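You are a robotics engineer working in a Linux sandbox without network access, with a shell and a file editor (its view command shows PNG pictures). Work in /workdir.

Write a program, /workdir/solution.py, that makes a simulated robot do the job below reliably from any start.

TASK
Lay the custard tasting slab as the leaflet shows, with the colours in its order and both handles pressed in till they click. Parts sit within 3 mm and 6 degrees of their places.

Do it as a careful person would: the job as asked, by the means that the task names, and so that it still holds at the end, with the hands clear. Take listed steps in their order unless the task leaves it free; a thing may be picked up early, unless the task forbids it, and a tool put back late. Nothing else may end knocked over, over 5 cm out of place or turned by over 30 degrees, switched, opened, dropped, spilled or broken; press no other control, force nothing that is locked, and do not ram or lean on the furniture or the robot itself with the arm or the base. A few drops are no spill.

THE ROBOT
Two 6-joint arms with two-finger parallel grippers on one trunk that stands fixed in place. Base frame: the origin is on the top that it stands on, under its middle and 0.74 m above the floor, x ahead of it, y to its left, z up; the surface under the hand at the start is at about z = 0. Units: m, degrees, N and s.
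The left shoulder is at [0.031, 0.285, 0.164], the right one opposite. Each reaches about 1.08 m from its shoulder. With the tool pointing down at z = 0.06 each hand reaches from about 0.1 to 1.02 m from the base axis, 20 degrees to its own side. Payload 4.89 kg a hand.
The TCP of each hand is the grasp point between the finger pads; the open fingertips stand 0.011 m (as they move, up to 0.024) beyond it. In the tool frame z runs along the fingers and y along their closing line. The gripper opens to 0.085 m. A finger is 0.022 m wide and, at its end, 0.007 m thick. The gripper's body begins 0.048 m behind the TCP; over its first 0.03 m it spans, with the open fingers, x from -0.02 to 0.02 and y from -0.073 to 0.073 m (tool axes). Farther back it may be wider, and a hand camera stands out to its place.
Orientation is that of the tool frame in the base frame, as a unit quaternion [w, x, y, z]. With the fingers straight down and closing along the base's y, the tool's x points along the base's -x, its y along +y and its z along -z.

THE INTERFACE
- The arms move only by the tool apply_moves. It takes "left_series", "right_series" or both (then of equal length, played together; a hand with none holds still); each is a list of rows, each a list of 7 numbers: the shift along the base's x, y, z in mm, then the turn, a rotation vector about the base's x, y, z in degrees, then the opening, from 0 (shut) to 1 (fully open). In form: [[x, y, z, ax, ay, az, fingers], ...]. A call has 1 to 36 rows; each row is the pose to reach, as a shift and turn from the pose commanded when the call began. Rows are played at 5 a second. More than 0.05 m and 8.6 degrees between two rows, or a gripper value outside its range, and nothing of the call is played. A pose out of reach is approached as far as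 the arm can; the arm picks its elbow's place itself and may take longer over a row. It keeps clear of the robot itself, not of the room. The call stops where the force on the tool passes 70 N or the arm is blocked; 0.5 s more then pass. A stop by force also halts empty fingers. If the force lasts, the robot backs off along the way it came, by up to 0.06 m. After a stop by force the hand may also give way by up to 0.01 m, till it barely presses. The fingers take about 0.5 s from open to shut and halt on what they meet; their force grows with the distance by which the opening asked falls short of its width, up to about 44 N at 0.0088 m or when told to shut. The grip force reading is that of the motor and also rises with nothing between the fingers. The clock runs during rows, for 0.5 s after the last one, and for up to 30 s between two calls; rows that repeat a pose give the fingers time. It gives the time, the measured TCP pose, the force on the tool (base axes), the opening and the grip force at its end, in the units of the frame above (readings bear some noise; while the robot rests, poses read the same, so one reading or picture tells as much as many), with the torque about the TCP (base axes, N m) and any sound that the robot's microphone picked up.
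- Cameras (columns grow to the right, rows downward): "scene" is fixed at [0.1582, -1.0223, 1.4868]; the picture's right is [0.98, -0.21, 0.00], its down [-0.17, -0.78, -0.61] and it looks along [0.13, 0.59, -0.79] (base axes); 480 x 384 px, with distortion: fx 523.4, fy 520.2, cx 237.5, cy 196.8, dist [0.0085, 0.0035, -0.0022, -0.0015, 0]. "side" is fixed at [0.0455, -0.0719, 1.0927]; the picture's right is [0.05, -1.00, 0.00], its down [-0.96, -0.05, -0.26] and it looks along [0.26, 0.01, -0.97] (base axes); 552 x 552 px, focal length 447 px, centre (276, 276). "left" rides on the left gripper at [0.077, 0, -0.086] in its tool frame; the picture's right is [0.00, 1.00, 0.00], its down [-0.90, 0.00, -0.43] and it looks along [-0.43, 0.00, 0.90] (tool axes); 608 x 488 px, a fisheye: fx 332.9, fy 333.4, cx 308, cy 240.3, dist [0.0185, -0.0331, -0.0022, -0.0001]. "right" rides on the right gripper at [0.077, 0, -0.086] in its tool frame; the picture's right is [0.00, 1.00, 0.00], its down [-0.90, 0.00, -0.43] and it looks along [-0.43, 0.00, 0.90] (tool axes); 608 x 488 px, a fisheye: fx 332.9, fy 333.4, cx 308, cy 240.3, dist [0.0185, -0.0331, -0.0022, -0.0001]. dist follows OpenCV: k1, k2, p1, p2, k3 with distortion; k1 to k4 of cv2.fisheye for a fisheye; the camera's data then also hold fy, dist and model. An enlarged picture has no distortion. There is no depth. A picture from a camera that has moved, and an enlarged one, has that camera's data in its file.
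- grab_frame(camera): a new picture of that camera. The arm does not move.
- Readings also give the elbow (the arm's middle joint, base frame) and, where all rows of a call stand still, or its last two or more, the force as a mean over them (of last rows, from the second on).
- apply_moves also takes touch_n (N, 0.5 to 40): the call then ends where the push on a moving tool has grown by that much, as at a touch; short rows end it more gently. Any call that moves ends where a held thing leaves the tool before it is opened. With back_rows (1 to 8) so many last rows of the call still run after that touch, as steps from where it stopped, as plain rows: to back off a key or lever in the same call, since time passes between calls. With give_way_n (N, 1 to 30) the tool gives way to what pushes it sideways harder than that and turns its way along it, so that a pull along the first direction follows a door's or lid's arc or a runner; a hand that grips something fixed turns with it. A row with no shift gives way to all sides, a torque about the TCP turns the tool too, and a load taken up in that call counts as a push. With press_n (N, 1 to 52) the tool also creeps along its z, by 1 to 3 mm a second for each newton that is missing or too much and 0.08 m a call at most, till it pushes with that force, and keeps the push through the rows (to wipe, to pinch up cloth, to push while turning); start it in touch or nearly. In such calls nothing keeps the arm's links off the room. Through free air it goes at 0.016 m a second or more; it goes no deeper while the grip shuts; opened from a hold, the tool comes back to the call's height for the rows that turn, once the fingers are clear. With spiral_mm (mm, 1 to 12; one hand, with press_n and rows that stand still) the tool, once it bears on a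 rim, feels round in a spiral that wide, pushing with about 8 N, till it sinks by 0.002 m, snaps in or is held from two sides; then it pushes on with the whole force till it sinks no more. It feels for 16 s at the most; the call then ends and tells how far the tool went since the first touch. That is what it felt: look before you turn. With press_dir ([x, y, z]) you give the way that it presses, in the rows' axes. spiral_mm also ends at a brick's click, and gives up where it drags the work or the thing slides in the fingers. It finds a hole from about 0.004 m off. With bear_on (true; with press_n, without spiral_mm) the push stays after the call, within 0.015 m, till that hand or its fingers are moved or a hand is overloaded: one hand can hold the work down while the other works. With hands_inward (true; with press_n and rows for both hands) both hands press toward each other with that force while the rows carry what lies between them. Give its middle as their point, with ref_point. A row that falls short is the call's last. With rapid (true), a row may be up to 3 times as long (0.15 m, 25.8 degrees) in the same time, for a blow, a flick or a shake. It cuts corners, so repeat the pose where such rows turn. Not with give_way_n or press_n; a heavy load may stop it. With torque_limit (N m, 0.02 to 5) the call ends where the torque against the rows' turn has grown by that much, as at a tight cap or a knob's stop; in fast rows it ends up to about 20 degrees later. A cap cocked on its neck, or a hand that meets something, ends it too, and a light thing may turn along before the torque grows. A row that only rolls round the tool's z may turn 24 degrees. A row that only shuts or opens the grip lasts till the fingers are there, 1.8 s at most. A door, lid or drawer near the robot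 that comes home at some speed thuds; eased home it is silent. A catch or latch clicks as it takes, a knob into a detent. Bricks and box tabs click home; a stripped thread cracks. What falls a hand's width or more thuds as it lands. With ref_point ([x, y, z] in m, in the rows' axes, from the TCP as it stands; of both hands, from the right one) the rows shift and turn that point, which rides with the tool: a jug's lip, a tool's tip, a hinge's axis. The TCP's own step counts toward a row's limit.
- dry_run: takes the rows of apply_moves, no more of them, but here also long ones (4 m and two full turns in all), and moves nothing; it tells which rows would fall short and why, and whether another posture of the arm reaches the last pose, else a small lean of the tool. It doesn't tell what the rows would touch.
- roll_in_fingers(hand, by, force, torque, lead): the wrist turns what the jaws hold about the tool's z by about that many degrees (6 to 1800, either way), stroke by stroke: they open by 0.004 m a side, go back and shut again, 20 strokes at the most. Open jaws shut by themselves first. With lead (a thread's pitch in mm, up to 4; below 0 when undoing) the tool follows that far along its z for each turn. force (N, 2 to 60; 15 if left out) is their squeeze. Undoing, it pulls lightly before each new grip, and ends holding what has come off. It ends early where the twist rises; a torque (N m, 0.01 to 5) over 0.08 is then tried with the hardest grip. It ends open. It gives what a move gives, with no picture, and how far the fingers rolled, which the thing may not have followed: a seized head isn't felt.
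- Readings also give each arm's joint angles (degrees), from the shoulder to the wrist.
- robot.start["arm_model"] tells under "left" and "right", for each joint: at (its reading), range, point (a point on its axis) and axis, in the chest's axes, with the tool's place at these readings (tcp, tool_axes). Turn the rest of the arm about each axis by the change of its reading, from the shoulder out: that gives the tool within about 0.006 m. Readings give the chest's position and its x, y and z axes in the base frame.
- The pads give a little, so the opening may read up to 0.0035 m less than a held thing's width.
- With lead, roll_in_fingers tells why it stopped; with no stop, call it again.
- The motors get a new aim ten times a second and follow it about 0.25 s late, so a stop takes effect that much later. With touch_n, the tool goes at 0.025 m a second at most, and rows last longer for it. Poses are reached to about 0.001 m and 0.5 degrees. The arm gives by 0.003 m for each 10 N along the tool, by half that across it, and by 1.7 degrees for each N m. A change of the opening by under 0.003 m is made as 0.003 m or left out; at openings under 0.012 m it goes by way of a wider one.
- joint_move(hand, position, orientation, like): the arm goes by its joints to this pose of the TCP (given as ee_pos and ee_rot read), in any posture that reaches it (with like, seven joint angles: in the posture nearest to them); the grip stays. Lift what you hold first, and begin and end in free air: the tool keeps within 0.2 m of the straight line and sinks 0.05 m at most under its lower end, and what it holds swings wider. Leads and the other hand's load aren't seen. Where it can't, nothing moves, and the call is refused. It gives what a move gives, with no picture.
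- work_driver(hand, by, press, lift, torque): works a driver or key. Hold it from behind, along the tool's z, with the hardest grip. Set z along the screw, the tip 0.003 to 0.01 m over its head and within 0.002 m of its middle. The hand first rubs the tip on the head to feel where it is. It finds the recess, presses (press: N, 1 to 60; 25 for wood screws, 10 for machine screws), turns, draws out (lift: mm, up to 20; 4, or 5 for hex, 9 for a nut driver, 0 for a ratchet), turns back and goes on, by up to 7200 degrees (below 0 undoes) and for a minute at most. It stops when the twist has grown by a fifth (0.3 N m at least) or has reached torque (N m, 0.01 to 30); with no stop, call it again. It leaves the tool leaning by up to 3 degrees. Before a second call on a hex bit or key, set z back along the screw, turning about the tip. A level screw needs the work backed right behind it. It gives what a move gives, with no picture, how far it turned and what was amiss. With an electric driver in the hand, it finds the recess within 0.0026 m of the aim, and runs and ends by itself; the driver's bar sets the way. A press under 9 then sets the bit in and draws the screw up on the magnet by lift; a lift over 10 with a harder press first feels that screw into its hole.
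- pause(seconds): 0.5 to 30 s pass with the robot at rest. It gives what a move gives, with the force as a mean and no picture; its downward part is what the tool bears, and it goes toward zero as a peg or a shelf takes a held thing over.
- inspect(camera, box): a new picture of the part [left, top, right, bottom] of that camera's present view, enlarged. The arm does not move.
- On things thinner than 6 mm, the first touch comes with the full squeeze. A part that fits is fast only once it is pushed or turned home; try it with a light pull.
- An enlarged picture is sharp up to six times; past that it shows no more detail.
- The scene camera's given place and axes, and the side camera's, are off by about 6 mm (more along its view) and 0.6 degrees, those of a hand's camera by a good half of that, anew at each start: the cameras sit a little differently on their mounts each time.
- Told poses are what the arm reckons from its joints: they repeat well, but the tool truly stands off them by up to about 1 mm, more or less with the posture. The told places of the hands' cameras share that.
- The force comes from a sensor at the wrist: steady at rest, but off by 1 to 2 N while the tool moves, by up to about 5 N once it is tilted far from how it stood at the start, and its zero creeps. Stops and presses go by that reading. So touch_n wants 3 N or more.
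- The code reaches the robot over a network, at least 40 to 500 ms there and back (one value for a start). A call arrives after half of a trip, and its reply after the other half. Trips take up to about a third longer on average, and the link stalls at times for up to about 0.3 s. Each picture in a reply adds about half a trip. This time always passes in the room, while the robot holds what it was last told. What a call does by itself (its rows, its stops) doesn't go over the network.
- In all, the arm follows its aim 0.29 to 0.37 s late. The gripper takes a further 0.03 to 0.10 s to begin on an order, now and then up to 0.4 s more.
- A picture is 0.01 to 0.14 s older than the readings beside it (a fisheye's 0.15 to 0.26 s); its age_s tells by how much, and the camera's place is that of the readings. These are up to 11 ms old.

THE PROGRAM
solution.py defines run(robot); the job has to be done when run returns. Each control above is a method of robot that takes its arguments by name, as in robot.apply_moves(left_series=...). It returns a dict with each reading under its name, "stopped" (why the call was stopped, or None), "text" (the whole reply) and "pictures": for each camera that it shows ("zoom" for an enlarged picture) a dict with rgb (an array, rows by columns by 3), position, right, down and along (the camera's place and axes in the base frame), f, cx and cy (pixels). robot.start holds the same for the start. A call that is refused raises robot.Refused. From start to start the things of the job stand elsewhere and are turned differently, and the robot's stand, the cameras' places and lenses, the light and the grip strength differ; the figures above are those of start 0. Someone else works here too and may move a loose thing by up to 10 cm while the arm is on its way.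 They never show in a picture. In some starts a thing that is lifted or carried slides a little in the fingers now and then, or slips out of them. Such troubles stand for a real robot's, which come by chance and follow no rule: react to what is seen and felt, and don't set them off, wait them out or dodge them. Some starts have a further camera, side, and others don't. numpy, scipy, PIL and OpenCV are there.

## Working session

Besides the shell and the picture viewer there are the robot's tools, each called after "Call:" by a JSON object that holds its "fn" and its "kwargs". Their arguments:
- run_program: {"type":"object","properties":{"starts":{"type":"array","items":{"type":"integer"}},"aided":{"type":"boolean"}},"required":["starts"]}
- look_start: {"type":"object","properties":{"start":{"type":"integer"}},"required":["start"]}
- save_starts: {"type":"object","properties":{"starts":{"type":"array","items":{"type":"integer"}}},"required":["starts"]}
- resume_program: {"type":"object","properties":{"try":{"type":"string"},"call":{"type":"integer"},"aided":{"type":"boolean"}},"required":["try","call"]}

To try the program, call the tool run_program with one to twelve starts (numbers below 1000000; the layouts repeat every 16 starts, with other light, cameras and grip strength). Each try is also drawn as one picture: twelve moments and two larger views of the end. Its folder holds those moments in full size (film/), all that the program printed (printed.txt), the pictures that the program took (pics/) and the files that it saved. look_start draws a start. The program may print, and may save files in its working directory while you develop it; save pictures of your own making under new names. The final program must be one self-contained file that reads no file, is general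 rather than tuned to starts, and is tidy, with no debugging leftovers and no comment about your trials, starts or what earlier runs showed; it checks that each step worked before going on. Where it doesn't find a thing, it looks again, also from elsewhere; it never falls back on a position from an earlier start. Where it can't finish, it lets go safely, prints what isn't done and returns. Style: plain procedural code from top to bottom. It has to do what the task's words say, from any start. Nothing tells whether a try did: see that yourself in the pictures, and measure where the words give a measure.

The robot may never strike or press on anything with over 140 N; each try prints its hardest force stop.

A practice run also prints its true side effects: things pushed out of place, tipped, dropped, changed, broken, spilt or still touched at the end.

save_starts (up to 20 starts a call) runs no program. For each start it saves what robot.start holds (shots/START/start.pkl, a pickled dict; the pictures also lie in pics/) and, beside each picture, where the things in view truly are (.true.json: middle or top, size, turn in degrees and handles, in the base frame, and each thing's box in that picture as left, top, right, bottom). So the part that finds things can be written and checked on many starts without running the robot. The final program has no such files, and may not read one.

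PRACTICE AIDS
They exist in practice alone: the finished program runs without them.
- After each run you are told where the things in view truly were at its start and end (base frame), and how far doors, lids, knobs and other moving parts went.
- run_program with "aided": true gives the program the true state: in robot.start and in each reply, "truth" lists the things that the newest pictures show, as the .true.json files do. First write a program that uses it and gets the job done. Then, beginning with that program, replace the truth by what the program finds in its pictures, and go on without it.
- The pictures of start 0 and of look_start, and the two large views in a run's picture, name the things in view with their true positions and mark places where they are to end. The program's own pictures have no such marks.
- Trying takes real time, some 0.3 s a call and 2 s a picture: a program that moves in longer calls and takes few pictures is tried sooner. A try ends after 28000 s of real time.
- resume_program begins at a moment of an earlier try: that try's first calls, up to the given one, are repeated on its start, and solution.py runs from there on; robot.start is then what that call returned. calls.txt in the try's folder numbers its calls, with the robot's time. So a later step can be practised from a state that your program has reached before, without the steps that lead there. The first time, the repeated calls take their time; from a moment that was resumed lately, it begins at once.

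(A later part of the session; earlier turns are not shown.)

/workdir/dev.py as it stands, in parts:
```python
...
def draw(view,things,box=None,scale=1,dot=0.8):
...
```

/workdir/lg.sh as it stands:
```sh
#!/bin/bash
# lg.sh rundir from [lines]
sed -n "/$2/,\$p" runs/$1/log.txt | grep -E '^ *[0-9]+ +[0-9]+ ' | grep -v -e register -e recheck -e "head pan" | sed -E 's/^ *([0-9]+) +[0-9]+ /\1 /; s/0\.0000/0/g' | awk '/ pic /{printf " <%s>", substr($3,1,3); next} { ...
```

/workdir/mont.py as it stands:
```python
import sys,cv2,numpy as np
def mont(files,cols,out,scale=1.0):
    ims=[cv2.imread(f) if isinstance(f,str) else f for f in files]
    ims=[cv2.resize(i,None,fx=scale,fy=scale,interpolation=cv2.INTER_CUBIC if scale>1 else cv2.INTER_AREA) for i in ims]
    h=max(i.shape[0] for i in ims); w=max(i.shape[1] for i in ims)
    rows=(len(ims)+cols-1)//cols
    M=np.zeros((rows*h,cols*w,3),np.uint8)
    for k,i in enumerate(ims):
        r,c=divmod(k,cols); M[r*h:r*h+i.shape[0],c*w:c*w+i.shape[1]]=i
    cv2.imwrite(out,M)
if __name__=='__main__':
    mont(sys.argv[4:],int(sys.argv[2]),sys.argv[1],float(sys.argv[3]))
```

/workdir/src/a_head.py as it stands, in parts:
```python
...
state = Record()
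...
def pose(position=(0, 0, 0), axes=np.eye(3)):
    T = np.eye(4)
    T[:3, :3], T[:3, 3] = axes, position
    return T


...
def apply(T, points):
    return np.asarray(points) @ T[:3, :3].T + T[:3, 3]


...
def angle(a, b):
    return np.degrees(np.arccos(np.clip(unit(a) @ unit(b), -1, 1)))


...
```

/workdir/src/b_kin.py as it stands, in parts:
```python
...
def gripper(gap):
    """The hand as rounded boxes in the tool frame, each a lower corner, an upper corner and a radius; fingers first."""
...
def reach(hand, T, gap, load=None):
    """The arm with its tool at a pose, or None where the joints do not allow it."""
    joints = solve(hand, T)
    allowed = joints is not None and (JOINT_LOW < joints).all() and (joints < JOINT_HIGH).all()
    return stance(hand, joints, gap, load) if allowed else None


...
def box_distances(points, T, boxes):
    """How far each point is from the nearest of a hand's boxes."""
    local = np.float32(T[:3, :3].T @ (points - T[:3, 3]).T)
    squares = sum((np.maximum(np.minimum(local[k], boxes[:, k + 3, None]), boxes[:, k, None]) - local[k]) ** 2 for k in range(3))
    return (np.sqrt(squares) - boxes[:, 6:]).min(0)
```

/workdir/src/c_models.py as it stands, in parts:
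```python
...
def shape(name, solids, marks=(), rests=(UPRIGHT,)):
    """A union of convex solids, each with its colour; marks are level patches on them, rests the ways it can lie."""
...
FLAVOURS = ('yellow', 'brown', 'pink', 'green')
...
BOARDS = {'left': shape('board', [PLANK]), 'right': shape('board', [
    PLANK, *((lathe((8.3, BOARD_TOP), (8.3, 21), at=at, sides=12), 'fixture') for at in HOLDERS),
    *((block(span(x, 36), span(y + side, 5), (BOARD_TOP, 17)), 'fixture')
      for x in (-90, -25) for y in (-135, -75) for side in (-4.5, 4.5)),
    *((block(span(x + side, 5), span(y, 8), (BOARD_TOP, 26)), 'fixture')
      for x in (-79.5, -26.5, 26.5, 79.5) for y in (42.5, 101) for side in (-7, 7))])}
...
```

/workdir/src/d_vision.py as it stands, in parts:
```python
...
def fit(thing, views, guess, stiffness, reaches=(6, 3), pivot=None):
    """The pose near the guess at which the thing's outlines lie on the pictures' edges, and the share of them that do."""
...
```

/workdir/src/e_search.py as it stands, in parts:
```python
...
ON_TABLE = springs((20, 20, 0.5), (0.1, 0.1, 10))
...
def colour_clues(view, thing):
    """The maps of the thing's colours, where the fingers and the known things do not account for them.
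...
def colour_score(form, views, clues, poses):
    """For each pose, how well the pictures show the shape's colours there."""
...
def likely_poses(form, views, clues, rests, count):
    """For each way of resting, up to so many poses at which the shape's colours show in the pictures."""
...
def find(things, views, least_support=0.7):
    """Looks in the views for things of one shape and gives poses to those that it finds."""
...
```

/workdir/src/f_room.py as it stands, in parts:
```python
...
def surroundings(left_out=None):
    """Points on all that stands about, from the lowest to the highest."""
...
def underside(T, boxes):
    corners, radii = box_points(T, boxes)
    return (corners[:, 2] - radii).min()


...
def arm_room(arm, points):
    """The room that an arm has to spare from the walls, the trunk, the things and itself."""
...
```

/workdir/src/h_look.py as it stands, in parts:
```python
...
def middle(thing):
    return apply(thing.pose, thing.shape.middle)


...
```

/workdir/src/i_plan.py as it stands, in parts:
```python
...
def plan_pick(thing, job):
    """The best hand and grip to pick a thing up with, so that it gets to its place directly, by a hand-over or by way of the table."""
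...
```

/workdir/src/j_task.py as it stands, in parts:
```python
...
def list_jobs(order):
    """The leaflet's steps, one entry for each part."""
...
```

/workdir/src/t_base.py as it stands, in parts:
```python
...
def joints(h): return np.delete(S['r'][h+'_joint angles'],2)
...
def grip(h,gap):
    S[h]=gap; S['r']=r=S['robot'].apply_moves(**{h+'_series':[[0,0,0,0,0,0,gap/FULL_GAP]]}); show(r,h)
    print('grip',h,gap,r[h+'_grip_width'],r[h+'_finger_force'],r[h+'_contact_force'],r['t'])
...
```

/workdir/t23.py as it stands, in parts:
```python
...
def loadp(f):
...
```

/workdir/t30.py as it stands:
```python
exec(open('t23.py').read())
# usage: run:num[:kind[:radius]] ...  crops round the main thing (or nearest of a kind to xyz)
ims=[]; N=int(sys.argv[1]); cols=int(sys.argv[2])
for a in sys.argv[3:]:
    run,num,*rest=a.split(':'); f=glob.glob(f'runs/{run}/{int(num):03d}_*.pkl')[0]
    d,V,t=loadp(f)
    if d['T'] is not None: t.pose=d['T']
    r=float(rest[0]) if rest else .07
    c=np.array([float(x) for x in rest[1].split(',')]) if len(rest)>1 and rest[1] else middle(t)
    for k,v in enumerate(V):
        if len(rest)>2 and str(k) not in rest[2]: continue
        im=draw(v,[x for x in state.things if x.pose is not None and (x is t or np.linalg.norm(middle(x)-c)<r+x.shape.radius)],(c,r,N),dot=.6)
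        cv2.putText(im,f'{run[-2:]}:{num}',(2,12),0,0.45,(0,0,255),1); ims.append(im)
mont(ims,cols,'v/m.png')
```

```bash
cd /workdir && export OMP_NUM_THREADS=1 OPENBLAS_NUM_THREADS=1 && ./lg.sh 019_start114 'JOB pink pot' 70; ls runs/019_start114/*.pkl | tail -26 | xargs -n1 basename | tr '\n' ' '
```

```text
384 JOB pink pot at 35 mm
384 plan pink pot [0.254 0.474 0.0263] (left 1.1 [0 0 0.0300] 0.0722 15.3)
393 pregrasp pink pot 0.995 mm[-0.6 -1.2 0.7] deg[0.5 -1.4 0.0] <020>
399 at mm[-0.1 -0.2 -0.2] deg[-0.4 0.2 -0.0] (0.100 0 0) False
401 grip left pink pot 0.0551 0.0562 (-0.300 0 -0.400)
403 carry left 0.533 None
410    | left 18 stopped in row 6 (left hand): the held thing left the tool; the commanded pose is now the measured one
410 MISHAP pink pot at 35 mm the pink pot slipped out <021>
426 plan pink pot [0.307 0.430 0.0361] None
473 push down mm[0.3 0.6 -0.6] deg[0.3 0.2 0.3] (1.6 0.500 -0.100) False
476 push end mm[-37.7 31.7 0.7] deg[-0.0 -0.1 -0.0] (0.900 -0.400 0) [-0.0382 0.0322 0]
478 MISHAP pink pot at 35 mm no grip on the pink pot is free <022>
510 plan pink pot [0.286 0.465 0.0352] (left 7.1 [0 0 0.0120] 0.0685 46.1)
525 pregrasp pink pot 0.951 mm[0.1 0.0 0.9] deg[-0.6 -1.2 -0.9] <023>
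531 MISHAP pink pot at 35 mm the left hand touched something on its way <024>
554 plan pink pot [0.286 0.466 0.0356] (left 7.1 [0 0 0.0120] 0.0685 45.3)
567 pregrasp pink pot 0.988 mm[-0.0 0.2 0.7] deg[-0.3 -0.6 -1.0] <025>
573 MISHAP pink pot at 35 mm the left hand touched something on its way <026>
596 plan pink pot [0.286 0.466 0.0357] (left 7.1 [0 0 0.0120] 0.0685 45.6)
610 pregrasp pink pot 0.980 mm[0.0 -0.5 0.6] deg[-0.4 -1.1 -0.5] <027>
616 MISHAP pink pot at 35 mm the left hand touched something on its way <028>
640 plan pink pot [0.286 0.466 0.0354] (left 7.2 [0 0 0.0120] 0.0685 45.8)
654 pregrasp pink pot 0.957 mm[0.1 -0.0 0.8] deg[-0.7 -1.1 -0.0] <029>
660 MISHAP pink pot at 35 mm the left hand touched something on its way <030>
684 plan pink pot [0.286 0.467 0.0353] (left 7.2 [0 0 0.0120] 0.0685 45.8)
697 pregrasp pink pot 0.955 mm[0.1 -0.1 0.8] deg[-0.4 -1.2 -0.3] <031>
704 MISHAP pink pot at 35 mm the left hand touched something on its way <032>
726 plan pink pot [0.287 0.467 0.0355] (left 7.2 [0 0 0.0120] 0.0685 45.4)
743 pregrasp pink pot 0.973 mm[0.0 -0.0 0.7] deg[-0.5 -0.7 -0.4] <033>
749 MISHAP pink pot at 35 mm the left hand touched something on its way <034>
772 plan pink pot [0.286 0.467 0.0352] (left 7.1 [0 0 0.0120] 0.0685 45.1)
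788 pregrasp pink pot 0.976 mm[0.2 -0.3 1.0] deg[-0.2 -0.6 -0.6] <035>
794 MISHAP pink pot at 35 mm the left hand touched something on its way <036>
816 plan pink pot [0.287 0.467 0.0357] (left 7.1 [0 0 0.0120] 0.0685 45.5)
833 pregrasp pink pot 0.979 mm[-0.2 -0.1 0.7] deg[-0.5 -0.7 -0.4] <037>
839 MISHAP pink pot at 35 mm the left hand touched something on its way <038>
862 plan pink pot [0.287 0.468 0.0355] (left 7.1 [0 0 0.0120] 0.0685 45.2)
875 pregrasp pink pot 0.958 mm[0.3 -0.3 0.9] deg[-0.5 -0.4 -0.7] <039>
881 MISHAP pink pot at 35 mm the left hand touched something on its way <040>
903 plan pink pot [0.287 0.467 0.0355] (left 7.0 [0 0 0.0120] 0.0685 45.2)
916 pregrasp pink pot 0.976 mm[0.1 -0.0 0.8] deg[-0.4 -0.4 -1.0] <041>
922 MISHAP pink pot at 35 mm the left hand touched something on its way
016_done_yellow_pot.pkl 017_pre_brown_pot.pkl 018_hold_brown_pot.pkl 019_done_brown_pot.pkl 020_pre_pink_pot.pkl 021_survey_slab.pkl 022_survey_slab.pkl 023_pre_pink_pot.pkl 024_survey_slab.pkl 025_pre_pink_pot.pkl 026_survey_slab.pkl 027_pre_pink_pot.pkl 028_survey_slab.pkl 029_pre_pink_pot.pkl 030_survey_slab.pkl 031_pre_pink_pot.pkl 032_survey_slab.pkl 033_pre_pink_pot.pkl 034_survey_slab.pkl 035_pre_pink_pot.pkl 036_survey_slab.pkl 037_pre_pink_pot.pkl 038_survey_slab.pkl 039_pre_pink_pot.pkl 040_survey_slab.pkl 041_pre_pink_pot.pkl 
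```

```bash
cd /workdir && for r in 115 118; do grep -B12 -A3 "MISHAP.*slab is not" runs/019_start$r/log.txt | cut -c1-160; echo; done
```

```text
1050 1019 carry right None 3.4
1064 1031 hold spoon 0.849 mm[1.1 -0.5 -0.6] deg[-12.6 -1.2 0.5]
1064 1031    pic 060_hold_spoon
1071 1036 grip left spoon 0.0088 0.0088 (1.2 0.700 1.4)
1075 1039 carry left 0.396 None
1088 1051 register left 1.0 mm[0.4 -0.1 0.2] deg[-0.0 0.0 -0.0]
1088 1051 register right 1.0 mm[-0.0 -0.2 -0.5] deg[-0.0 -0.0 -0.0]
1088 1051 hold spoon 0.872 mm[0.4 0.3 -1.7] deg[-0.3 -1.6 -0.0]
1088 1051    pic 061_hold_spoon
1095 1056 lower 4 mm[0.6 0.4 -0.0] deg[-0.3 -0.3 0.2] (1.2 0.100 0.800) True 0
1101 1063 register left 0.991 mm[0.4 -0.1 0.6] deg[-0.0 0.0 0.0]
1101 1063 register right 0.0000 mm[0.0 -0.0 0.0] deg[0.0 0.0 0.0]
1101 1063 MISHAP spoon at -115 mm the slab is not where it was
1128 1084 calibrate left 0.891 (0.927 0.633) [0.403 0.0580 0.0226] [0.0007 -0.0032 0.0003] [0.0475 0.180 0.188]
1128 1084 calibrate left 0.891 (0.927 0.634) [0.403 0.0580 0.0226] [0.0007 -0.0032 0.0003] [0.0475 0.180 0.187]
1128 1084    pic 062_slab_slab
--
1136 1089 pregrasp spoon 0.949 mm[-0.9 0.1 -0.0] deg[0.1 0.3 3.3]
1136 1089    pic 063_pre_spoon
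1140 1091 at mm[0.9 -0.6 -0.1] deg[0.1 -0.1 0.0] (1.1 -0.400 0.600) False
1142 1092 grip left spoon 0.0084 0.0088 (0.900 -0.300 0.900)
1144 1095 carry left 0.408 None
1154 1106 register left 0.987 mm[0.1 -0.2 0.1] deg[-0.0 0.0 0.0]
1154 1106 register right 1.0 mm[-0.1 -0.1 -0.4] deg[-0.0 -0.0 -0.0]
1154 1106 hold spoon 0.856 mm[0.4 0.3 -0.6] deg[0.1 -1.4 0.0]
1154 1106    pic 064_hold_spoon
1161 1111 lower 4 mm[0.1 -0.6 0.4] deg[0.1 -0.2 -0.2] (1.2 -0.100 1.0) True 0
1167 1117 register left 0.982 mm[0.0 0.2 0.4] deg[-0.0 0.0 0.0]
1167 1118 register right 0.0000 mm[0.0 0.0 0.0] deg[0.0 0.0 0.0]
1167 1118 MISHAP spoon at -115 mm the slab is not where it was
1195 1138 calibrate left 0.887 (0.928 0.638) [0.403 0.0579 0.0225] [0.0012 -0.0034 0.0003] [0.0170 0.105 0.251]
1195 1138 calibrate left 0.887 (0.924 0.639) [0.403 0.0579 0.0225] [0.0012 -0.0034 0.0003] [0.0166 0.105 0.251]
1195 1138    pic 065_slab_slab

1054 1033 register left 0.958 mm[-1.7 -0.1 -0.1] deg[-0.0 0.0 -0.0]
1054 1033 register right 1.0 mm[0.4 -0.1 -0.3] deg[-0.0 0.0 0.0]
1054 1033 hold spoon 0.737 mm[1.8 -1.0 3.1] deg[-0.0 -0.3 0.1]
1054 1034 hold again 0.876 mm[1.6 -1.4 -4.3] deg[-0.5 -0.2 0.0]
1054 1034    pic 066_hold_spoon
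1055 1037 register left 0.945 mm[-1.7 0.3 -0.0] deg[-0.0 -0.0 -0.0]
1055 1037 register right 1.0 mm[0.4 -0.0 -0.2] deg[-0.0 0.0 0.0]
1055 1037 hold spoon 0.864 mm[0.5 0.0 -0.5] deg[0.1 0.1 0.0]
1055 1037    pic 067_hold_spoon
1061 1042 lower 4 mm[0.1 -0.0 0.7] deg[0.3 0.1 0.2] (-0.200 -0.600 1.2) True 0
1067 1047 register left 0.988 mm[-1.3 0.4 0.1] deg[-0.0 0.0 0.0]
1067 1047 register right 0.0000 mm[0.0 0.0 0.0] deg[0.0 0.0 0.0]
1067 1047 MISHAP spoon at -115 mm the slab is not where it was
1091 1066 calibrate left 0.887 (0.932 0.609) [0.402 0.0106 0.0220] [-0.0010 -0.0010 -0.0054] [-0.0994 0.312 -0.174]
1091 1066 calibrate left 0.881 (0.933 0.611) [0.402 0.0106 0.0220] [-0.0011 -0.0010 -0.0054] [-0.0974 0.314 -0.173]
1091 1066    pic 068_slab_slab
```

```bash
cd /workdir && export OMP_NUM_THREADS=1 OPENBLAS_NUM_THREADS=1 && python t30.py 360 4 019_start114:21:0.11:0.307,0.43,0.03:012 019_start114:22:0.11:0.286,0.465,0.03:01234 019_start114:23:0.08  2>&1 | tail -3; cp v/m.png v/m1.png; ls runs/019_start115/pics | wc -l; ls runs/019_start115/pics | sed -n '150,175p' | tr '\n' ' '; cat t23.py | head -60; sed -n '/1154 1106/,/JOB spoon at -58/p' runs/019_start115/log.txt | tail -22 | cut -c1-150
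```

```text
358
334_zoom.png 335_zoom.json 335_zoom.png 344_zoom.json 344_zoom.png 345_zoom.json 345_zoom.png 349_zoom.json 349_zoom.png 361_zoom.json 361_zoom.png 362_zoom.json 362_zoom.png 371_zoom.json 371_zoom.png 372_zoom.json 372_zoom.png 377_zoom.json 377_zoom.png 388_zoom.json 388_zoom.png 389_zoom.json 389_zoom.png 399_zoom.json 399_zoom.png 400_zoom.json exec(open('dev.py').read())
def loadp(f):
    d=pickle.load(open(f,'rb'))
    state.white=d['white']; state.mount=d['mount']; state.walls=d['walls']
    V=[]
    for p in d['views']:
        rgb=cv2.imdecode(p['png'],1)
        light=cv2.GaussianBlur((rgb.astype(np.float32)/255)**2.2,(0,0),0.7)
        V.append(Record(hand=p['hand'],told=p['told'],pose=p['pose'],f=p['f'],centre=p['centre'],arms=p['arms'],light=light,maps={},rgb=rgb))
    forms={f.name:f for f in [SLAB,LEAFLET,POST,HANDLE,SPOON,LID,SHAKER,*POTS.values(),*TAGS.values()]}
    state.things=[]; main=None
    for name,left,P,laid,first in d['things']:
        t=Record(shape=BOARDS['left' if left else 'right'] if name=='board' else forms[name],pose=P,laid=laid,last_place=None)
        state.things.append(t)
        if first: main=t
    state.slab,state.leaflet=state.things[:2]
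    return d,V,main
1195 1138    pic 065_slab_slab
1195 1139 plan spoon [0.461 0.173 0.0619] (left 0.870 [0.0000 0.0000 -0.0060] 0.0248 0.173)
1202 1144 pregrasp spoon 0.956 mm[-0.4 0.6 -0.1] deg[-0.2 0.1 -0.5]
1202 1144    pic 066_pre_spoon
1209 1147 at mm[0.7 -0.0 0.3] deg[-0.4 -0.3 0.3] (0.500 -0.300 0.300) False
1210 1148 grip left spoon 0.0084 0.0088 (1.0 -0.300 0.400)
1212 1151 carry left 0.403 None
1223 1161 register left 1.0 mm[0.0 0.1 0.1] deg[-0.0 0.0 -0.0]
1223 1161 register right 0.962 mm[-0.2 0.7 -1.5] deg[0.0 0.1 -0.1]
1223 1162 hold spoon 0.929 mm[0.4 0.6 0.1] deg[0.0 -0.6 0.2]
1223 1162    pic 067_hold_spoon
1230 1166 lower 4 mm[-0.1 -0.3 0.4] deg[-0.3 -0.1 -0.3] (0.800 -0.300 1.0) True 0
1236 1173 register left 0.991 mm[0.1 0.3 0.4] deg[-0.0 0.0 -0.0]
1236 1173 register right 0.963 mm[-0.2 0.8 -1.5] deg[0.0 0.1 -0.1]
1236 1173 verify spoon (0.965 0.965 0.959 0.968 0.870 0.821 0.810) 0.0006 2.7 mm[-0.4 -0.5 -0.7] deg[0.1 0.0 -2.7]
1236 1173    pic 068_done_spoon
1244 1177 grip left spoon 0.0084 0.0088 (1.0 0.100 0.500)
1251 1185 register left 0.991 mm[-0.0 0.2 0.3] deg[-0.1 0.0 0.0]
1251 1185 register right 0.962 mm[-0.2 0.7 -1.5] deg[0.0 0.1 -0.1]
1251 1186 verify spoon (0.931 0.931 0.935 0.931 0.847 0.795 0.831) 0.0005 0.854 mm[-0.3 -0.5 -0.5] deg[0.1 0.0 -0.8]
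1251 1186    pic 069_done_spoon
1251 1186 JOB spoon at -58 mm
```

View /workdir/v/m1.png

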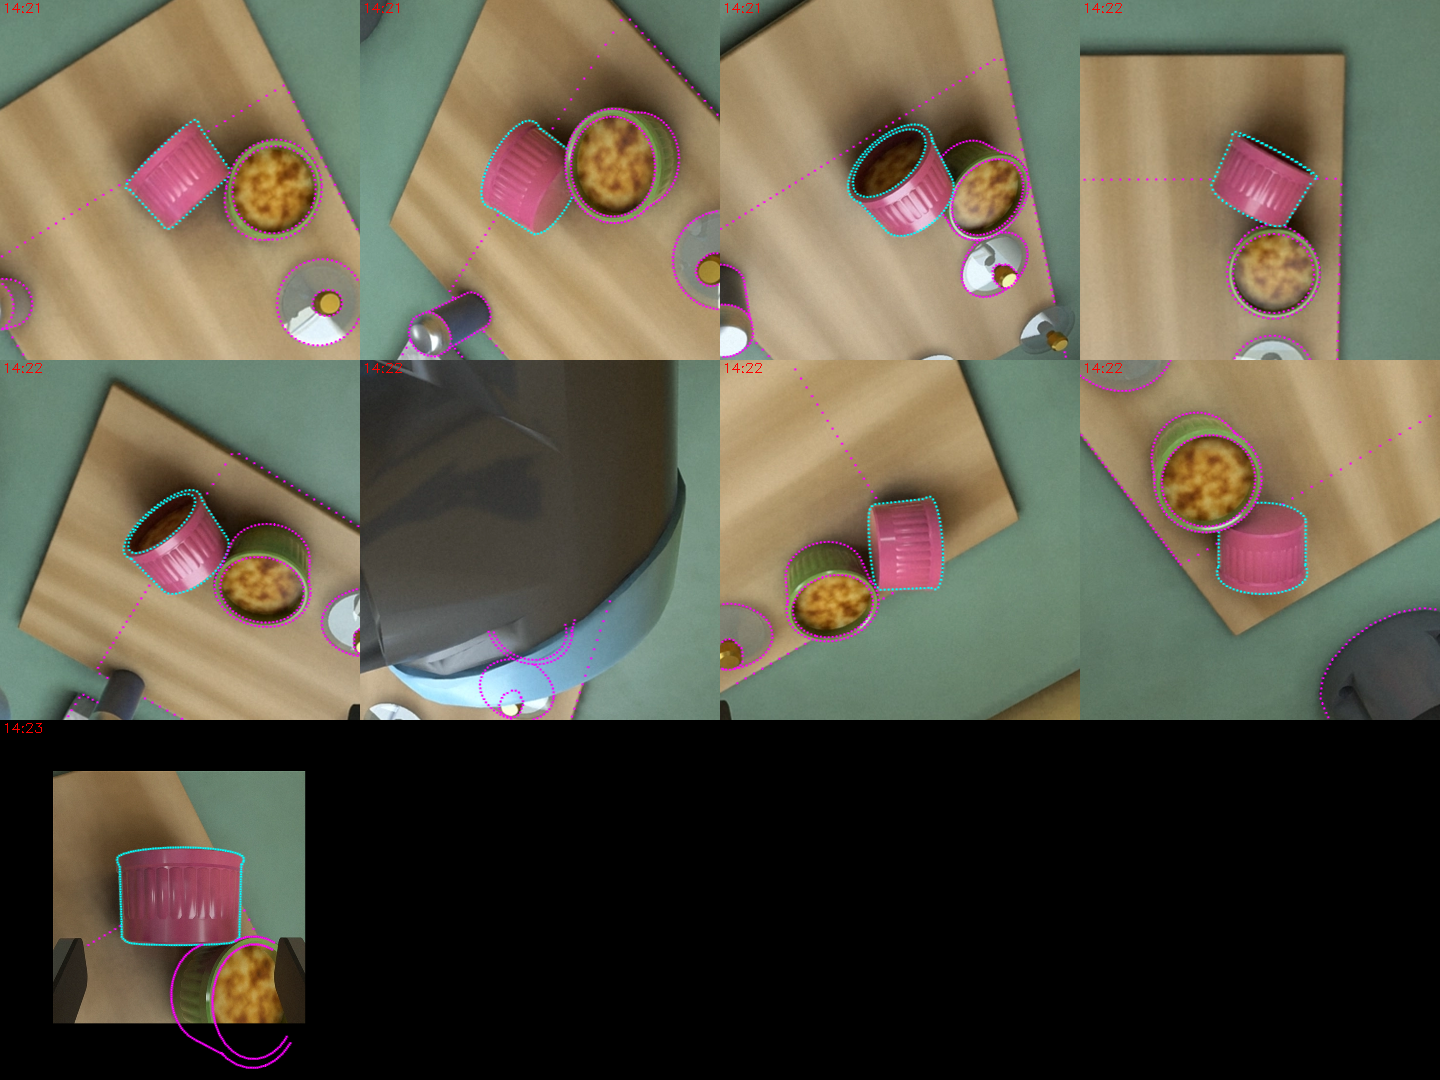

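```bash
cd /workdir && export OMP_NUM_THREADS=1 OPENBLAS_NUM_THREADS=1 && cat > t51.py <<'E'
exec(open('t23.py').read())
ims=[]; seen=set()
for r in sorted(glob.glob('runs/019_start*'),reverse=True):
    k=int(r.split('start')[1])%16
    fs=sorted(glob.glob(r+'/00*_survey*.pkl'))
    d,V,t=loadp(fs[1])
    b=[x for x in state.things if x.shape is BOARDS['left']][0]
    c=apply(b.pose,(0,0,0.01))
    print(k,c.round(3),np.degrees(np.arctan2(b.pose[1,0],b.pose[0,0])).round(1))
    im=draw(V[0],[b],(c,0.27,360),dot=.6); cv2.putText(im,f'L{k}',(2,14),0,0.55,(0,0,255),2); ims.append((k,im))
mont([im for k,im in sorted(ims,key=lambda a:a[0])],4,'v/m.png')
E
python t51.py 2>&1 | tail -13; sed -n '/JOB pink pot/,$p' runs/019_start114/log.txt | grep -E "recheck (board|green pot)" | head -8 | cut -c1-150
```

```text
10 [0.368 0.3   0.01 ] 89.9
9 [0.387 0.416 0.009] 89.4
8 [0.368 0.3   0.01 ] 90.0
7 [0.368 0.4   0.01 ] 90.3
6 [0.368 0.349 0.009] 89.8
5 [0.368 0.401 0.009] 90.2
4 [0.318 0.4   0.009] 90.1
3 [0.368 0.4   0.01 ] -89.8
2 [0.437 0.4   0.009] 89.6
1 [0.368 0.4   0.009] 89.8
0 [0.368 0.4   0.01 ] 90.1
15 [0.368 0.4   0.009] 89.8
 426  494 recheck board 0.555 mm[8.8 -0.2 0.1] deg[0.0 -0.0 -0.0]
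 426  494 recheck green pot 0.883 mm[-0.0 0.3 0.3] deg[0.0 0.1 0.6]
 510  571 recheck board 0.616 mm[-0.1 -0.8 -0.0] deg[0.1 0.0 0.0]
 510  571 recheck green pot 0.832 mm[-0.5 -0.7 -0.4] deg[0.2 0.4 0.4]
 554  604 recheck board 0.558 mm[4.8 0.0 0.2] deg[0.0 0.0 -0.0]
 554  604 recheck green pot 0.834 mm[-0.4 0.1 0.1] deg[-0.5 0.2 -0.7]
 596  639 recheck board 0.557 mm[5.1 0.1 0.2] deg[0.0 0.0 -0.1]
 596  639 recheck green pot 0.842 mm[0.1 0.3 0.1] deg[-0.2 -0.1 -0.4]
```

View /workdir/v/m.png

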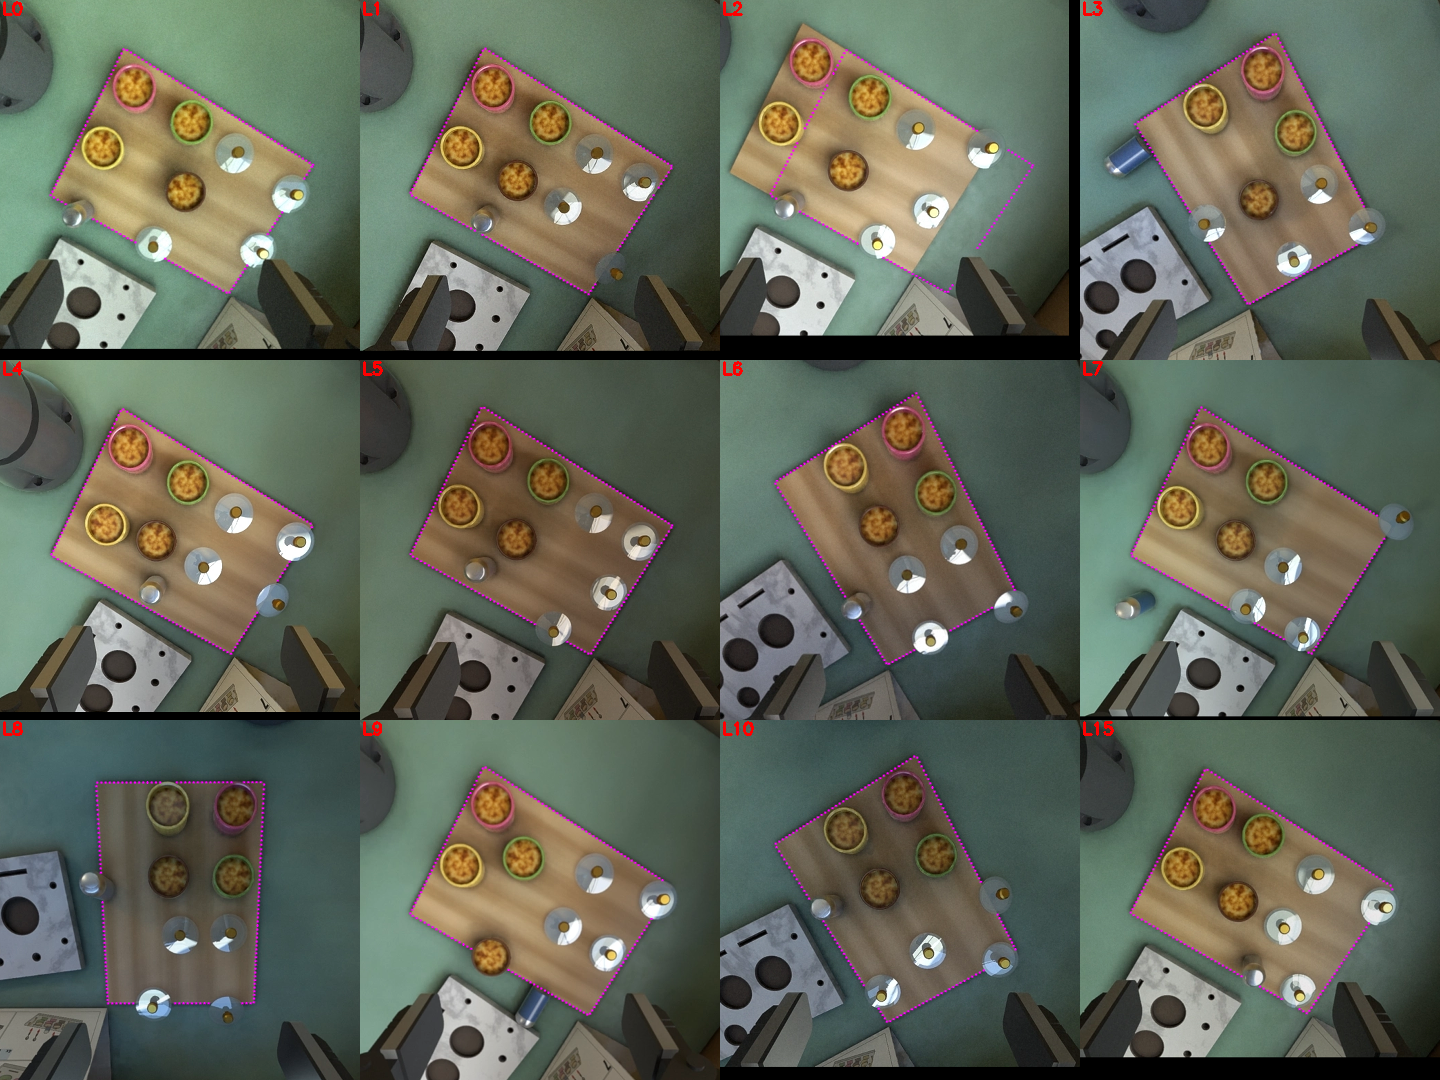

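```bash
cd /workdir && export OMP_NUM_THREADS=1 OPENBLAS_NUM_THREADS=1 && cat dev.py | head -30; cat > t52.py <<'E'
exec(open('t23.py').read())
d,V,t=loadp(glob.glob('runs/019_start114/023_*.pkl')[0])
t.pose=d['T']; state.holds={}
print('tool',d['tools']['left'].round(3))
jobs=list_jobs(FLAVOURS); job=jobs[4]
plan=plan_pick(t,job); T=t.pose@plan.grip.pose
print(plan.hand,plan.cost,plan.gap,T.round(3))
b=[x for x in state.things if x.shape is BOARDS['left']][0]
for fix in (0,1):
    if fix: b.pose=pose((0.368-b.pose[0,3],0,0))@b.pose
    for x in state.things:
        if x.pose is None: continue
        P=apply(x.pose,x.shape.skin)
        ds=[box_distances(P,T,gripper(plan.gap)[[k]]).min() for k in range(12)]
        if min(ds)<0.02: print(fix,x.shape.name,(np.array(ds)*1000).round(1))
print(underside(T,gripper(plan.gap)))
a=reach(plan.hand,T,plan.gap); print(a.joints.round(0), arm_room(a,surroundings(t)), state.walls)
g=[x for x in state.things if x.shape.name=='green pot'][0]; print(g.pose.round(3))
E
python t52.py; grep -n "" runs/019_start114/calls.txt | awk -F'[: ]' '$3>523 && $3<534'
```

```text
import pickle,json,glob,sys,time,re
for _f in ('a_head','b_kin','c_models','d_vision','e_search','f_room','g_motion','h_look','i_plan','j_task'):
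    try: _s=open(f'/workdir/src/{_f}.py').read()
    except FileNotFoundError: continue
    exec(compile(_s,_f,'exec'))
from mont import mont
np.set_printoptions(suppress=True,linewidth=160)
state.__dict__.update(mount={h:np.eye(4) for h in HANDS},things=[],white={},holds={},walls=np.array([.66,.69]))
STARTS=[33,18,19,20,21,22,23,25,26,27,30,31]
def truth(s):
    out=[]
    for f in sorted(glob.glob(f'/workdir/shots/{s%16}/pics/*.true.json')):
        for t in json.load(open(f))['things']:
            if not any(t['name']==o['name'] and t['centre']==o['centre'] for o in out): out.append(t)
    return out
def loadviews(s):
    V=[]
    for p in pickle.load(open(f'/workdir/runs/011_start{s}/data.pkl','rb'))['views']:
        p['rgb']=cv2.imdecode(p['rgb'],1); v=make_view(p['hand'],p,{h:stance(h,solve(h,p['tools'][h]),p['gaps'][h]) for h in HANDS}); v.tag=p['tag']; v.rgb=p['rgb']; V.append(v)
    return V
def draw(view,things,box=None,scale=1,dot=0.8):
    im=view.rgb[:,:,::-1]; o=np.zeros(2)
    if box is not None:
        c=project(view,np.array(box[0])); r=box[1]*view.f/((np.array(box[0])-view.pose[:3,3])@view.pose[:3,2]); scale=box[2]/2/r; o=c-r
    n=box[2] if box is not None else int(608*scale)
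    im=cv2.warpAffine(im,np.array([[scale,0,-o[0]*scale],[0,scale,-o[1]*scale]]),(n,n),flags=cv2.INTER_CUBIC)
    for t in things:
        if t.pose is None: continue
        P=outline(view,t,t.pose)[0]
        for u in (project(view,P)-o)*scale:
tool [[-0.84   0.454 -0.297  0.306]
 [ 0.169  0.74   0.651  0.431]
 [ 0.515  0.497 -0.698  0.068]
 [ 0.     0.     0.     1.   ]]
left 6.968433943891588 0.0685 [[-0.845  0.458 -0.276  0.294]
 [ 0.186  0.736  0.651  0.456]
 [ 0.501  0.498 -0.707  0.043]
 [ 0.     0.     0.     1.   ]]
0 board [ 34.2  38.5  59.6  68.7   3.6   4.2  11.2  13.7  23.6  48.2  74.4 137.8]
0 pink pot [  7.8   8.3  19.5  32.2   7.8   8.2  19.3  32.3  31.2  61.2  58.2 157.2]
0 green pot [  3.8   4.1  24.9  34.1  41.2  41.7  47.   50.7  33.7  55.3  63.3 157.5]
1 board [ 34.2  38.5  59.6  68.6   0.    0.    9.7  13.5  23.6  48.1  74.4 137.8]
1 pink pot [  7.8   8.3  19.5  32.2   7.8   8.2  19.3  32.3  31.2  61.2  58.2 157.2]
1 green pot [  3.8   4.1  24.9  34.1  41.2  41.7  47.   50.7  33.7  55.3  63.3 157.5]
0.005025574940715018
[ -2.   1. 149. 131. 131. -17.] 0.0534928025846678 [0.695 0.735]
[[ 0.723 -0.69   0.012  0.341]
 [ 0.69   0.723 -0.008  0.473]
 [-0.003  0.014  1.     0.008]
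 [ 0.     0.     0.     1.   ]]
217:217 523.2 s apply_moves
218:218 524.7 s apply_moves
219:219 524.9 s inspect
220:220 526.2 s apply_moves
221:221 527.3 s apply_moves
222:222 528.4 s apply_moves
223:223 530.8 s apply_moves
224:224 532.7 s apply_moves
```

```bash
cd /workdir && export OMP_NUM_THREADS=1 OPENBLAS_NUM_THREADS=1 && grep -h "recheck board" runs/01[4-9]_*/log.txt | awk '{printf "%.2f\n", $5}' | sort | uniq -c | awk '{printf "%s:%s ", $2,$1}'; echo; cat > t53.py <<'E'
exec(open('t23.py').read())
import time
for r in sorted(glob.glob('runs/01[69]_start*')):
    fs=sorted(glob.glob(r+'/00*_survey*.pkl')); out=r[5:]
    for f,h in zip(fs[:2],('right','left')):
        d,V,t=loadp(f)
        b=[x for x in state.things if x.shape is BOARDS[h]][0]; P=b.pose
        if P is None: out+=' NONE'; continue
        s1=fit(b,V,P,ON_TABLE,(12,4))[1]
        for x in state.things:
            if x.shape.loose and (x.pose is not None) and np.linalg.norm(middle(x)-middle(b))<0.35: x.pose=None
        s0=fit(b,V,P,ON_TABLE,(12,4))[1]
        b.pose=None; t0=time.time(); find([b],V)
        out+=f'  {h} {s0:.2f} {s1:.2f} refind {"none" if b.pose is None else round(np.linalg.norm(b.pose[:3,3]-P[:3,3])*1000)} {"" if b.pose is None else round(angle(b.pose[:3,0],P[:3,0]))} {time.time()-t0:.1f}s'
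    print(out,flush=True)
E
python t53.py
```

```text
0.53:1 0.55:1 0.56:5 0.57:2 0.58:3 0.59:5 0.60:1 0.61:1 0.62:2 0.63:1 0.64:1 0.66:1 0.67:1 0.74:2 0.75:4 0.76:6 0.77:14 0.78:14 0.79:20 0.80:32 0.81:54 0.82:47 0.83:70 0.84:54 0.85:52 0.86:32 0.87:25 0.88:24 0.89:23 0.90:19 0.91:23 0.92:16 0.93:22 0.94:20 0.95:15 0.96:21 0.97:25 0.98:20 0.99:15 1.00:2 
016_start100  right 0.87 0.89 refind 0 0 2.7s  left 0.89 0.97 refind 0 0 3.2s
016_start101  right 0.88 0.89 refind 0 0 2.8s  left 0.85 0.89 refind 0 0 2.6s
016_start102  right 0.84 0.85 refind 0 0 2.6s  left 0.83 0.93 refind 0 0 2.7s
016_start103  right 0.88 0.90 refind 0 0 2.7s  left 0.87 0.95 refind 0 0 2.4s
016_start104  right 0.84 0.87 refind 0 0 2.7s  left 0.81 0.89 refind 0 0 2.5s
016_start106  right 0.85 0.88 refind 0 0 2.9s  left 0.86 0.96 refind 0 0 3.0s
016_start107  right 0.83 0.87 refind 0 0 2.7s  left 0.85 0.97 refind 0 180 3.1s
016_start108  right 0.87 0.89 refind 0 0 2.9s  left 0.88 0.94 refind 67 180 2.5s
016_start109  right 0.87 0.89 refind 0 0 2.8s  left 0.84 0.91 refind 0 0 2.8s
016_start110  right 0.89 0.91 refind 0 0 2.8s  left 0.87 0.92 refind 0 0 2.6s
016_start98  right 0.84 0.85 refind 0 0 2.7s  left 0.57 0.59 refind 0 0 2.6s
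016_start99  right 0.87 0.88 refind 0 0 2.8s NONE
019_start111  right 0.80 0.81 refind 0 0 2.8s  left 0.88 0.96 refind 0 0 2.5s
019_start112  right 0.84 0.83 refind 0 0 2.7s  left 0.80 0.91 refind 0 0 2.8s
019_start113  right 0.85 0.88 refind 0 0 2.5s  left 0.86 0.91 refind 0 0 3.6s
019_start114  right 0.86 0.88 refind 0 0 2.8s  left 0.59 0.60 refind 68 0 2.8s
019_start115  right 0.85 0.87 refind 0 0 2.8s  left 0.86 0.93 refind 0 0 2.5s
019_start116  right 0.86 0.88 refind 0 0 2.6s  left 0.89 0.98 refind 0 0 2.4s
019_start117  right 0.86 0.87 refind 0 0 2.7s  left 0.89 0.94 refind 0 0 2.6s
019_start118  right 0.88 0.91 refind 0 0 2.7s  left 0.82 0.91 refind 0 0 2.5s
019_start119  right 0.86 0.89 refind 0 0 2.6s  left 0.86 0.92 refind 0 0 2.3s
019_start120  right 0.83 0.85 refind 0 0 2.7s  left 0.85 0.93 refind 0 0 2.5s
019_start121  right 0.88 0.90 refind 0 0 2.9s  left 0.88 0.94 refind 0 180 2.8s
019_start122  right 0.86 0.88 refind 0 0 2.8s  left 0.87 0.98 refind 0 0 2.5s
```

```bash
cd /workdir && export OMP_NUM_THREADS=1 OPENBLAS_NUM_THREADS=1 && cat > t54.py <<'E'
exec(open('t23.py').read())
ims=[]
for r in ('016_start99','016_start98','019_start114','016_start108'):
    f=sorted(glob.glob('runs/'+r+'/00*_survey*.pkl'))[1]
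    d,V,t=loadp(f)
    b=[x for x in state.things if x.shape is BOARDS['left']][0]
    for x in state.things:
        if x.shape.loose and x.pose is not None and middle(x)[1]>0.15: x.pose=None
    b.pose=None
    clues=[colour_clues(v,b) for v in V]
    for k in range(2):
      for T in likely_poses(b.shape,V,clues,b.shape.rests,3):
        F,s=fit(b,V,T,ON_TABLE,(40,24,8))
        print(r,T[:2,3].round(3),round(np.degrees(np.arctan2(T[1,0],T[0,0]))),colour_score(b.shape,V,clues,np.array([T,F])).round(2),F[:2,3].round(3),round(np.degrees(np.arctan2(F[1,0],F[0,0]))),round(s,2))
    ims+=[cv2.resize(V[0].rgb[:,:,::-1],(300,300))]+[cv2.resize(cv2.cvtColor(np.uint8(c['wood']*255),cv2.COLOR_GRAY2BGR),(300,300)) for c in clues[:4]]
mont(ims,5,'v/m.png')
E
python t54.py
```

```text
016_start99 [0.433 0.398] 89 [0.55 0.55] [0.435 0.399] 90 0.52
016_start99 [0.355 0.374] -79 [0.52 0.53] [0.368 0.399] -90 0.79
016_start99 [0.351 0.448] -179 [0.45 0.44] [0.364 0.442] 180 0.37
016_start99 [0.412 0.402] 91 [0.55 0.55] [0.435 0.399] 90 0.52
016_start99 [0.355 0.324] -106 [0.45 0.45] [0.368 0.331] -90 0.54
016_start99 [0.338 0.425] 63 [0.44 0.53] [0.368 0.399] 90 0.78
016_start98 [0.413 0.401] 92 [0.58 0.56] [0.437 0.4  ] 90 0.58
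016_start98 [0.329 0.402] 89 [0.53 0.55] [0.369 0.4  ] 90 0.83
016_start98 [0.379 0.3  ] -173 [0.44 0.37] [0.411 0.29 ] -180 0.45
016_start98 [0.413 0.403] 91 [0.58 0.56] [0.437 0.4  ] 90 0.59
016_start98 [0.334 0.402] 91 [0.53 0.55] [0.369 0.4  ] 90 0.84
016_start98 [0.448 0.336] -147 [0.46 0.43] [0.457 0.328] -148 0.25
019_start114 [0.417 0.402] 89 [0.56 0.55] [0.438 0.4  ] 90 0.6
019_start114 [0.329 0.403] 88 [0.52 0.54] [0.369 0.4  ] 90 0.85
019_start114 [0.38  0.327] -158 [0.44 0.42] [0.378 0.329] -154 0.3
019_start114 [0.405 0.407] 95 [0.56 0.54] [0.369 0.4  ] 90 0.84
019_start114 [0.33  0.403] 88 [0.52 0.54] [0.369 0.4  ] 90 0.84
019_start114 [0.405 0.339] 132 [0.5  0.45] [0.417 0.348] 135 0.25
016_start108 [0.434 0.401] 90 [0.57 0.57] [0.436 0.4  ] 90 0.58
016_start108 [0.324 0.403] 88 [0.56 0.54] [0.368 0.4  ] 90 0.88
016_start108 [0.396 0.334] 126 [0.5  0.48] [0.388 0.333] 124 0.28
016_start108 [0.434 0.401] 90 [0.57 0.57] [0.436 0.4  ] 90 0.58
016_start108 [0.323 0.402] 88 [0.56 0.54] [0.334 0.4  ] 90 0.57
016_start108 [0.364 0.334] -37 [0.48 0.43] [0.398 0.329] -45 0.29
```

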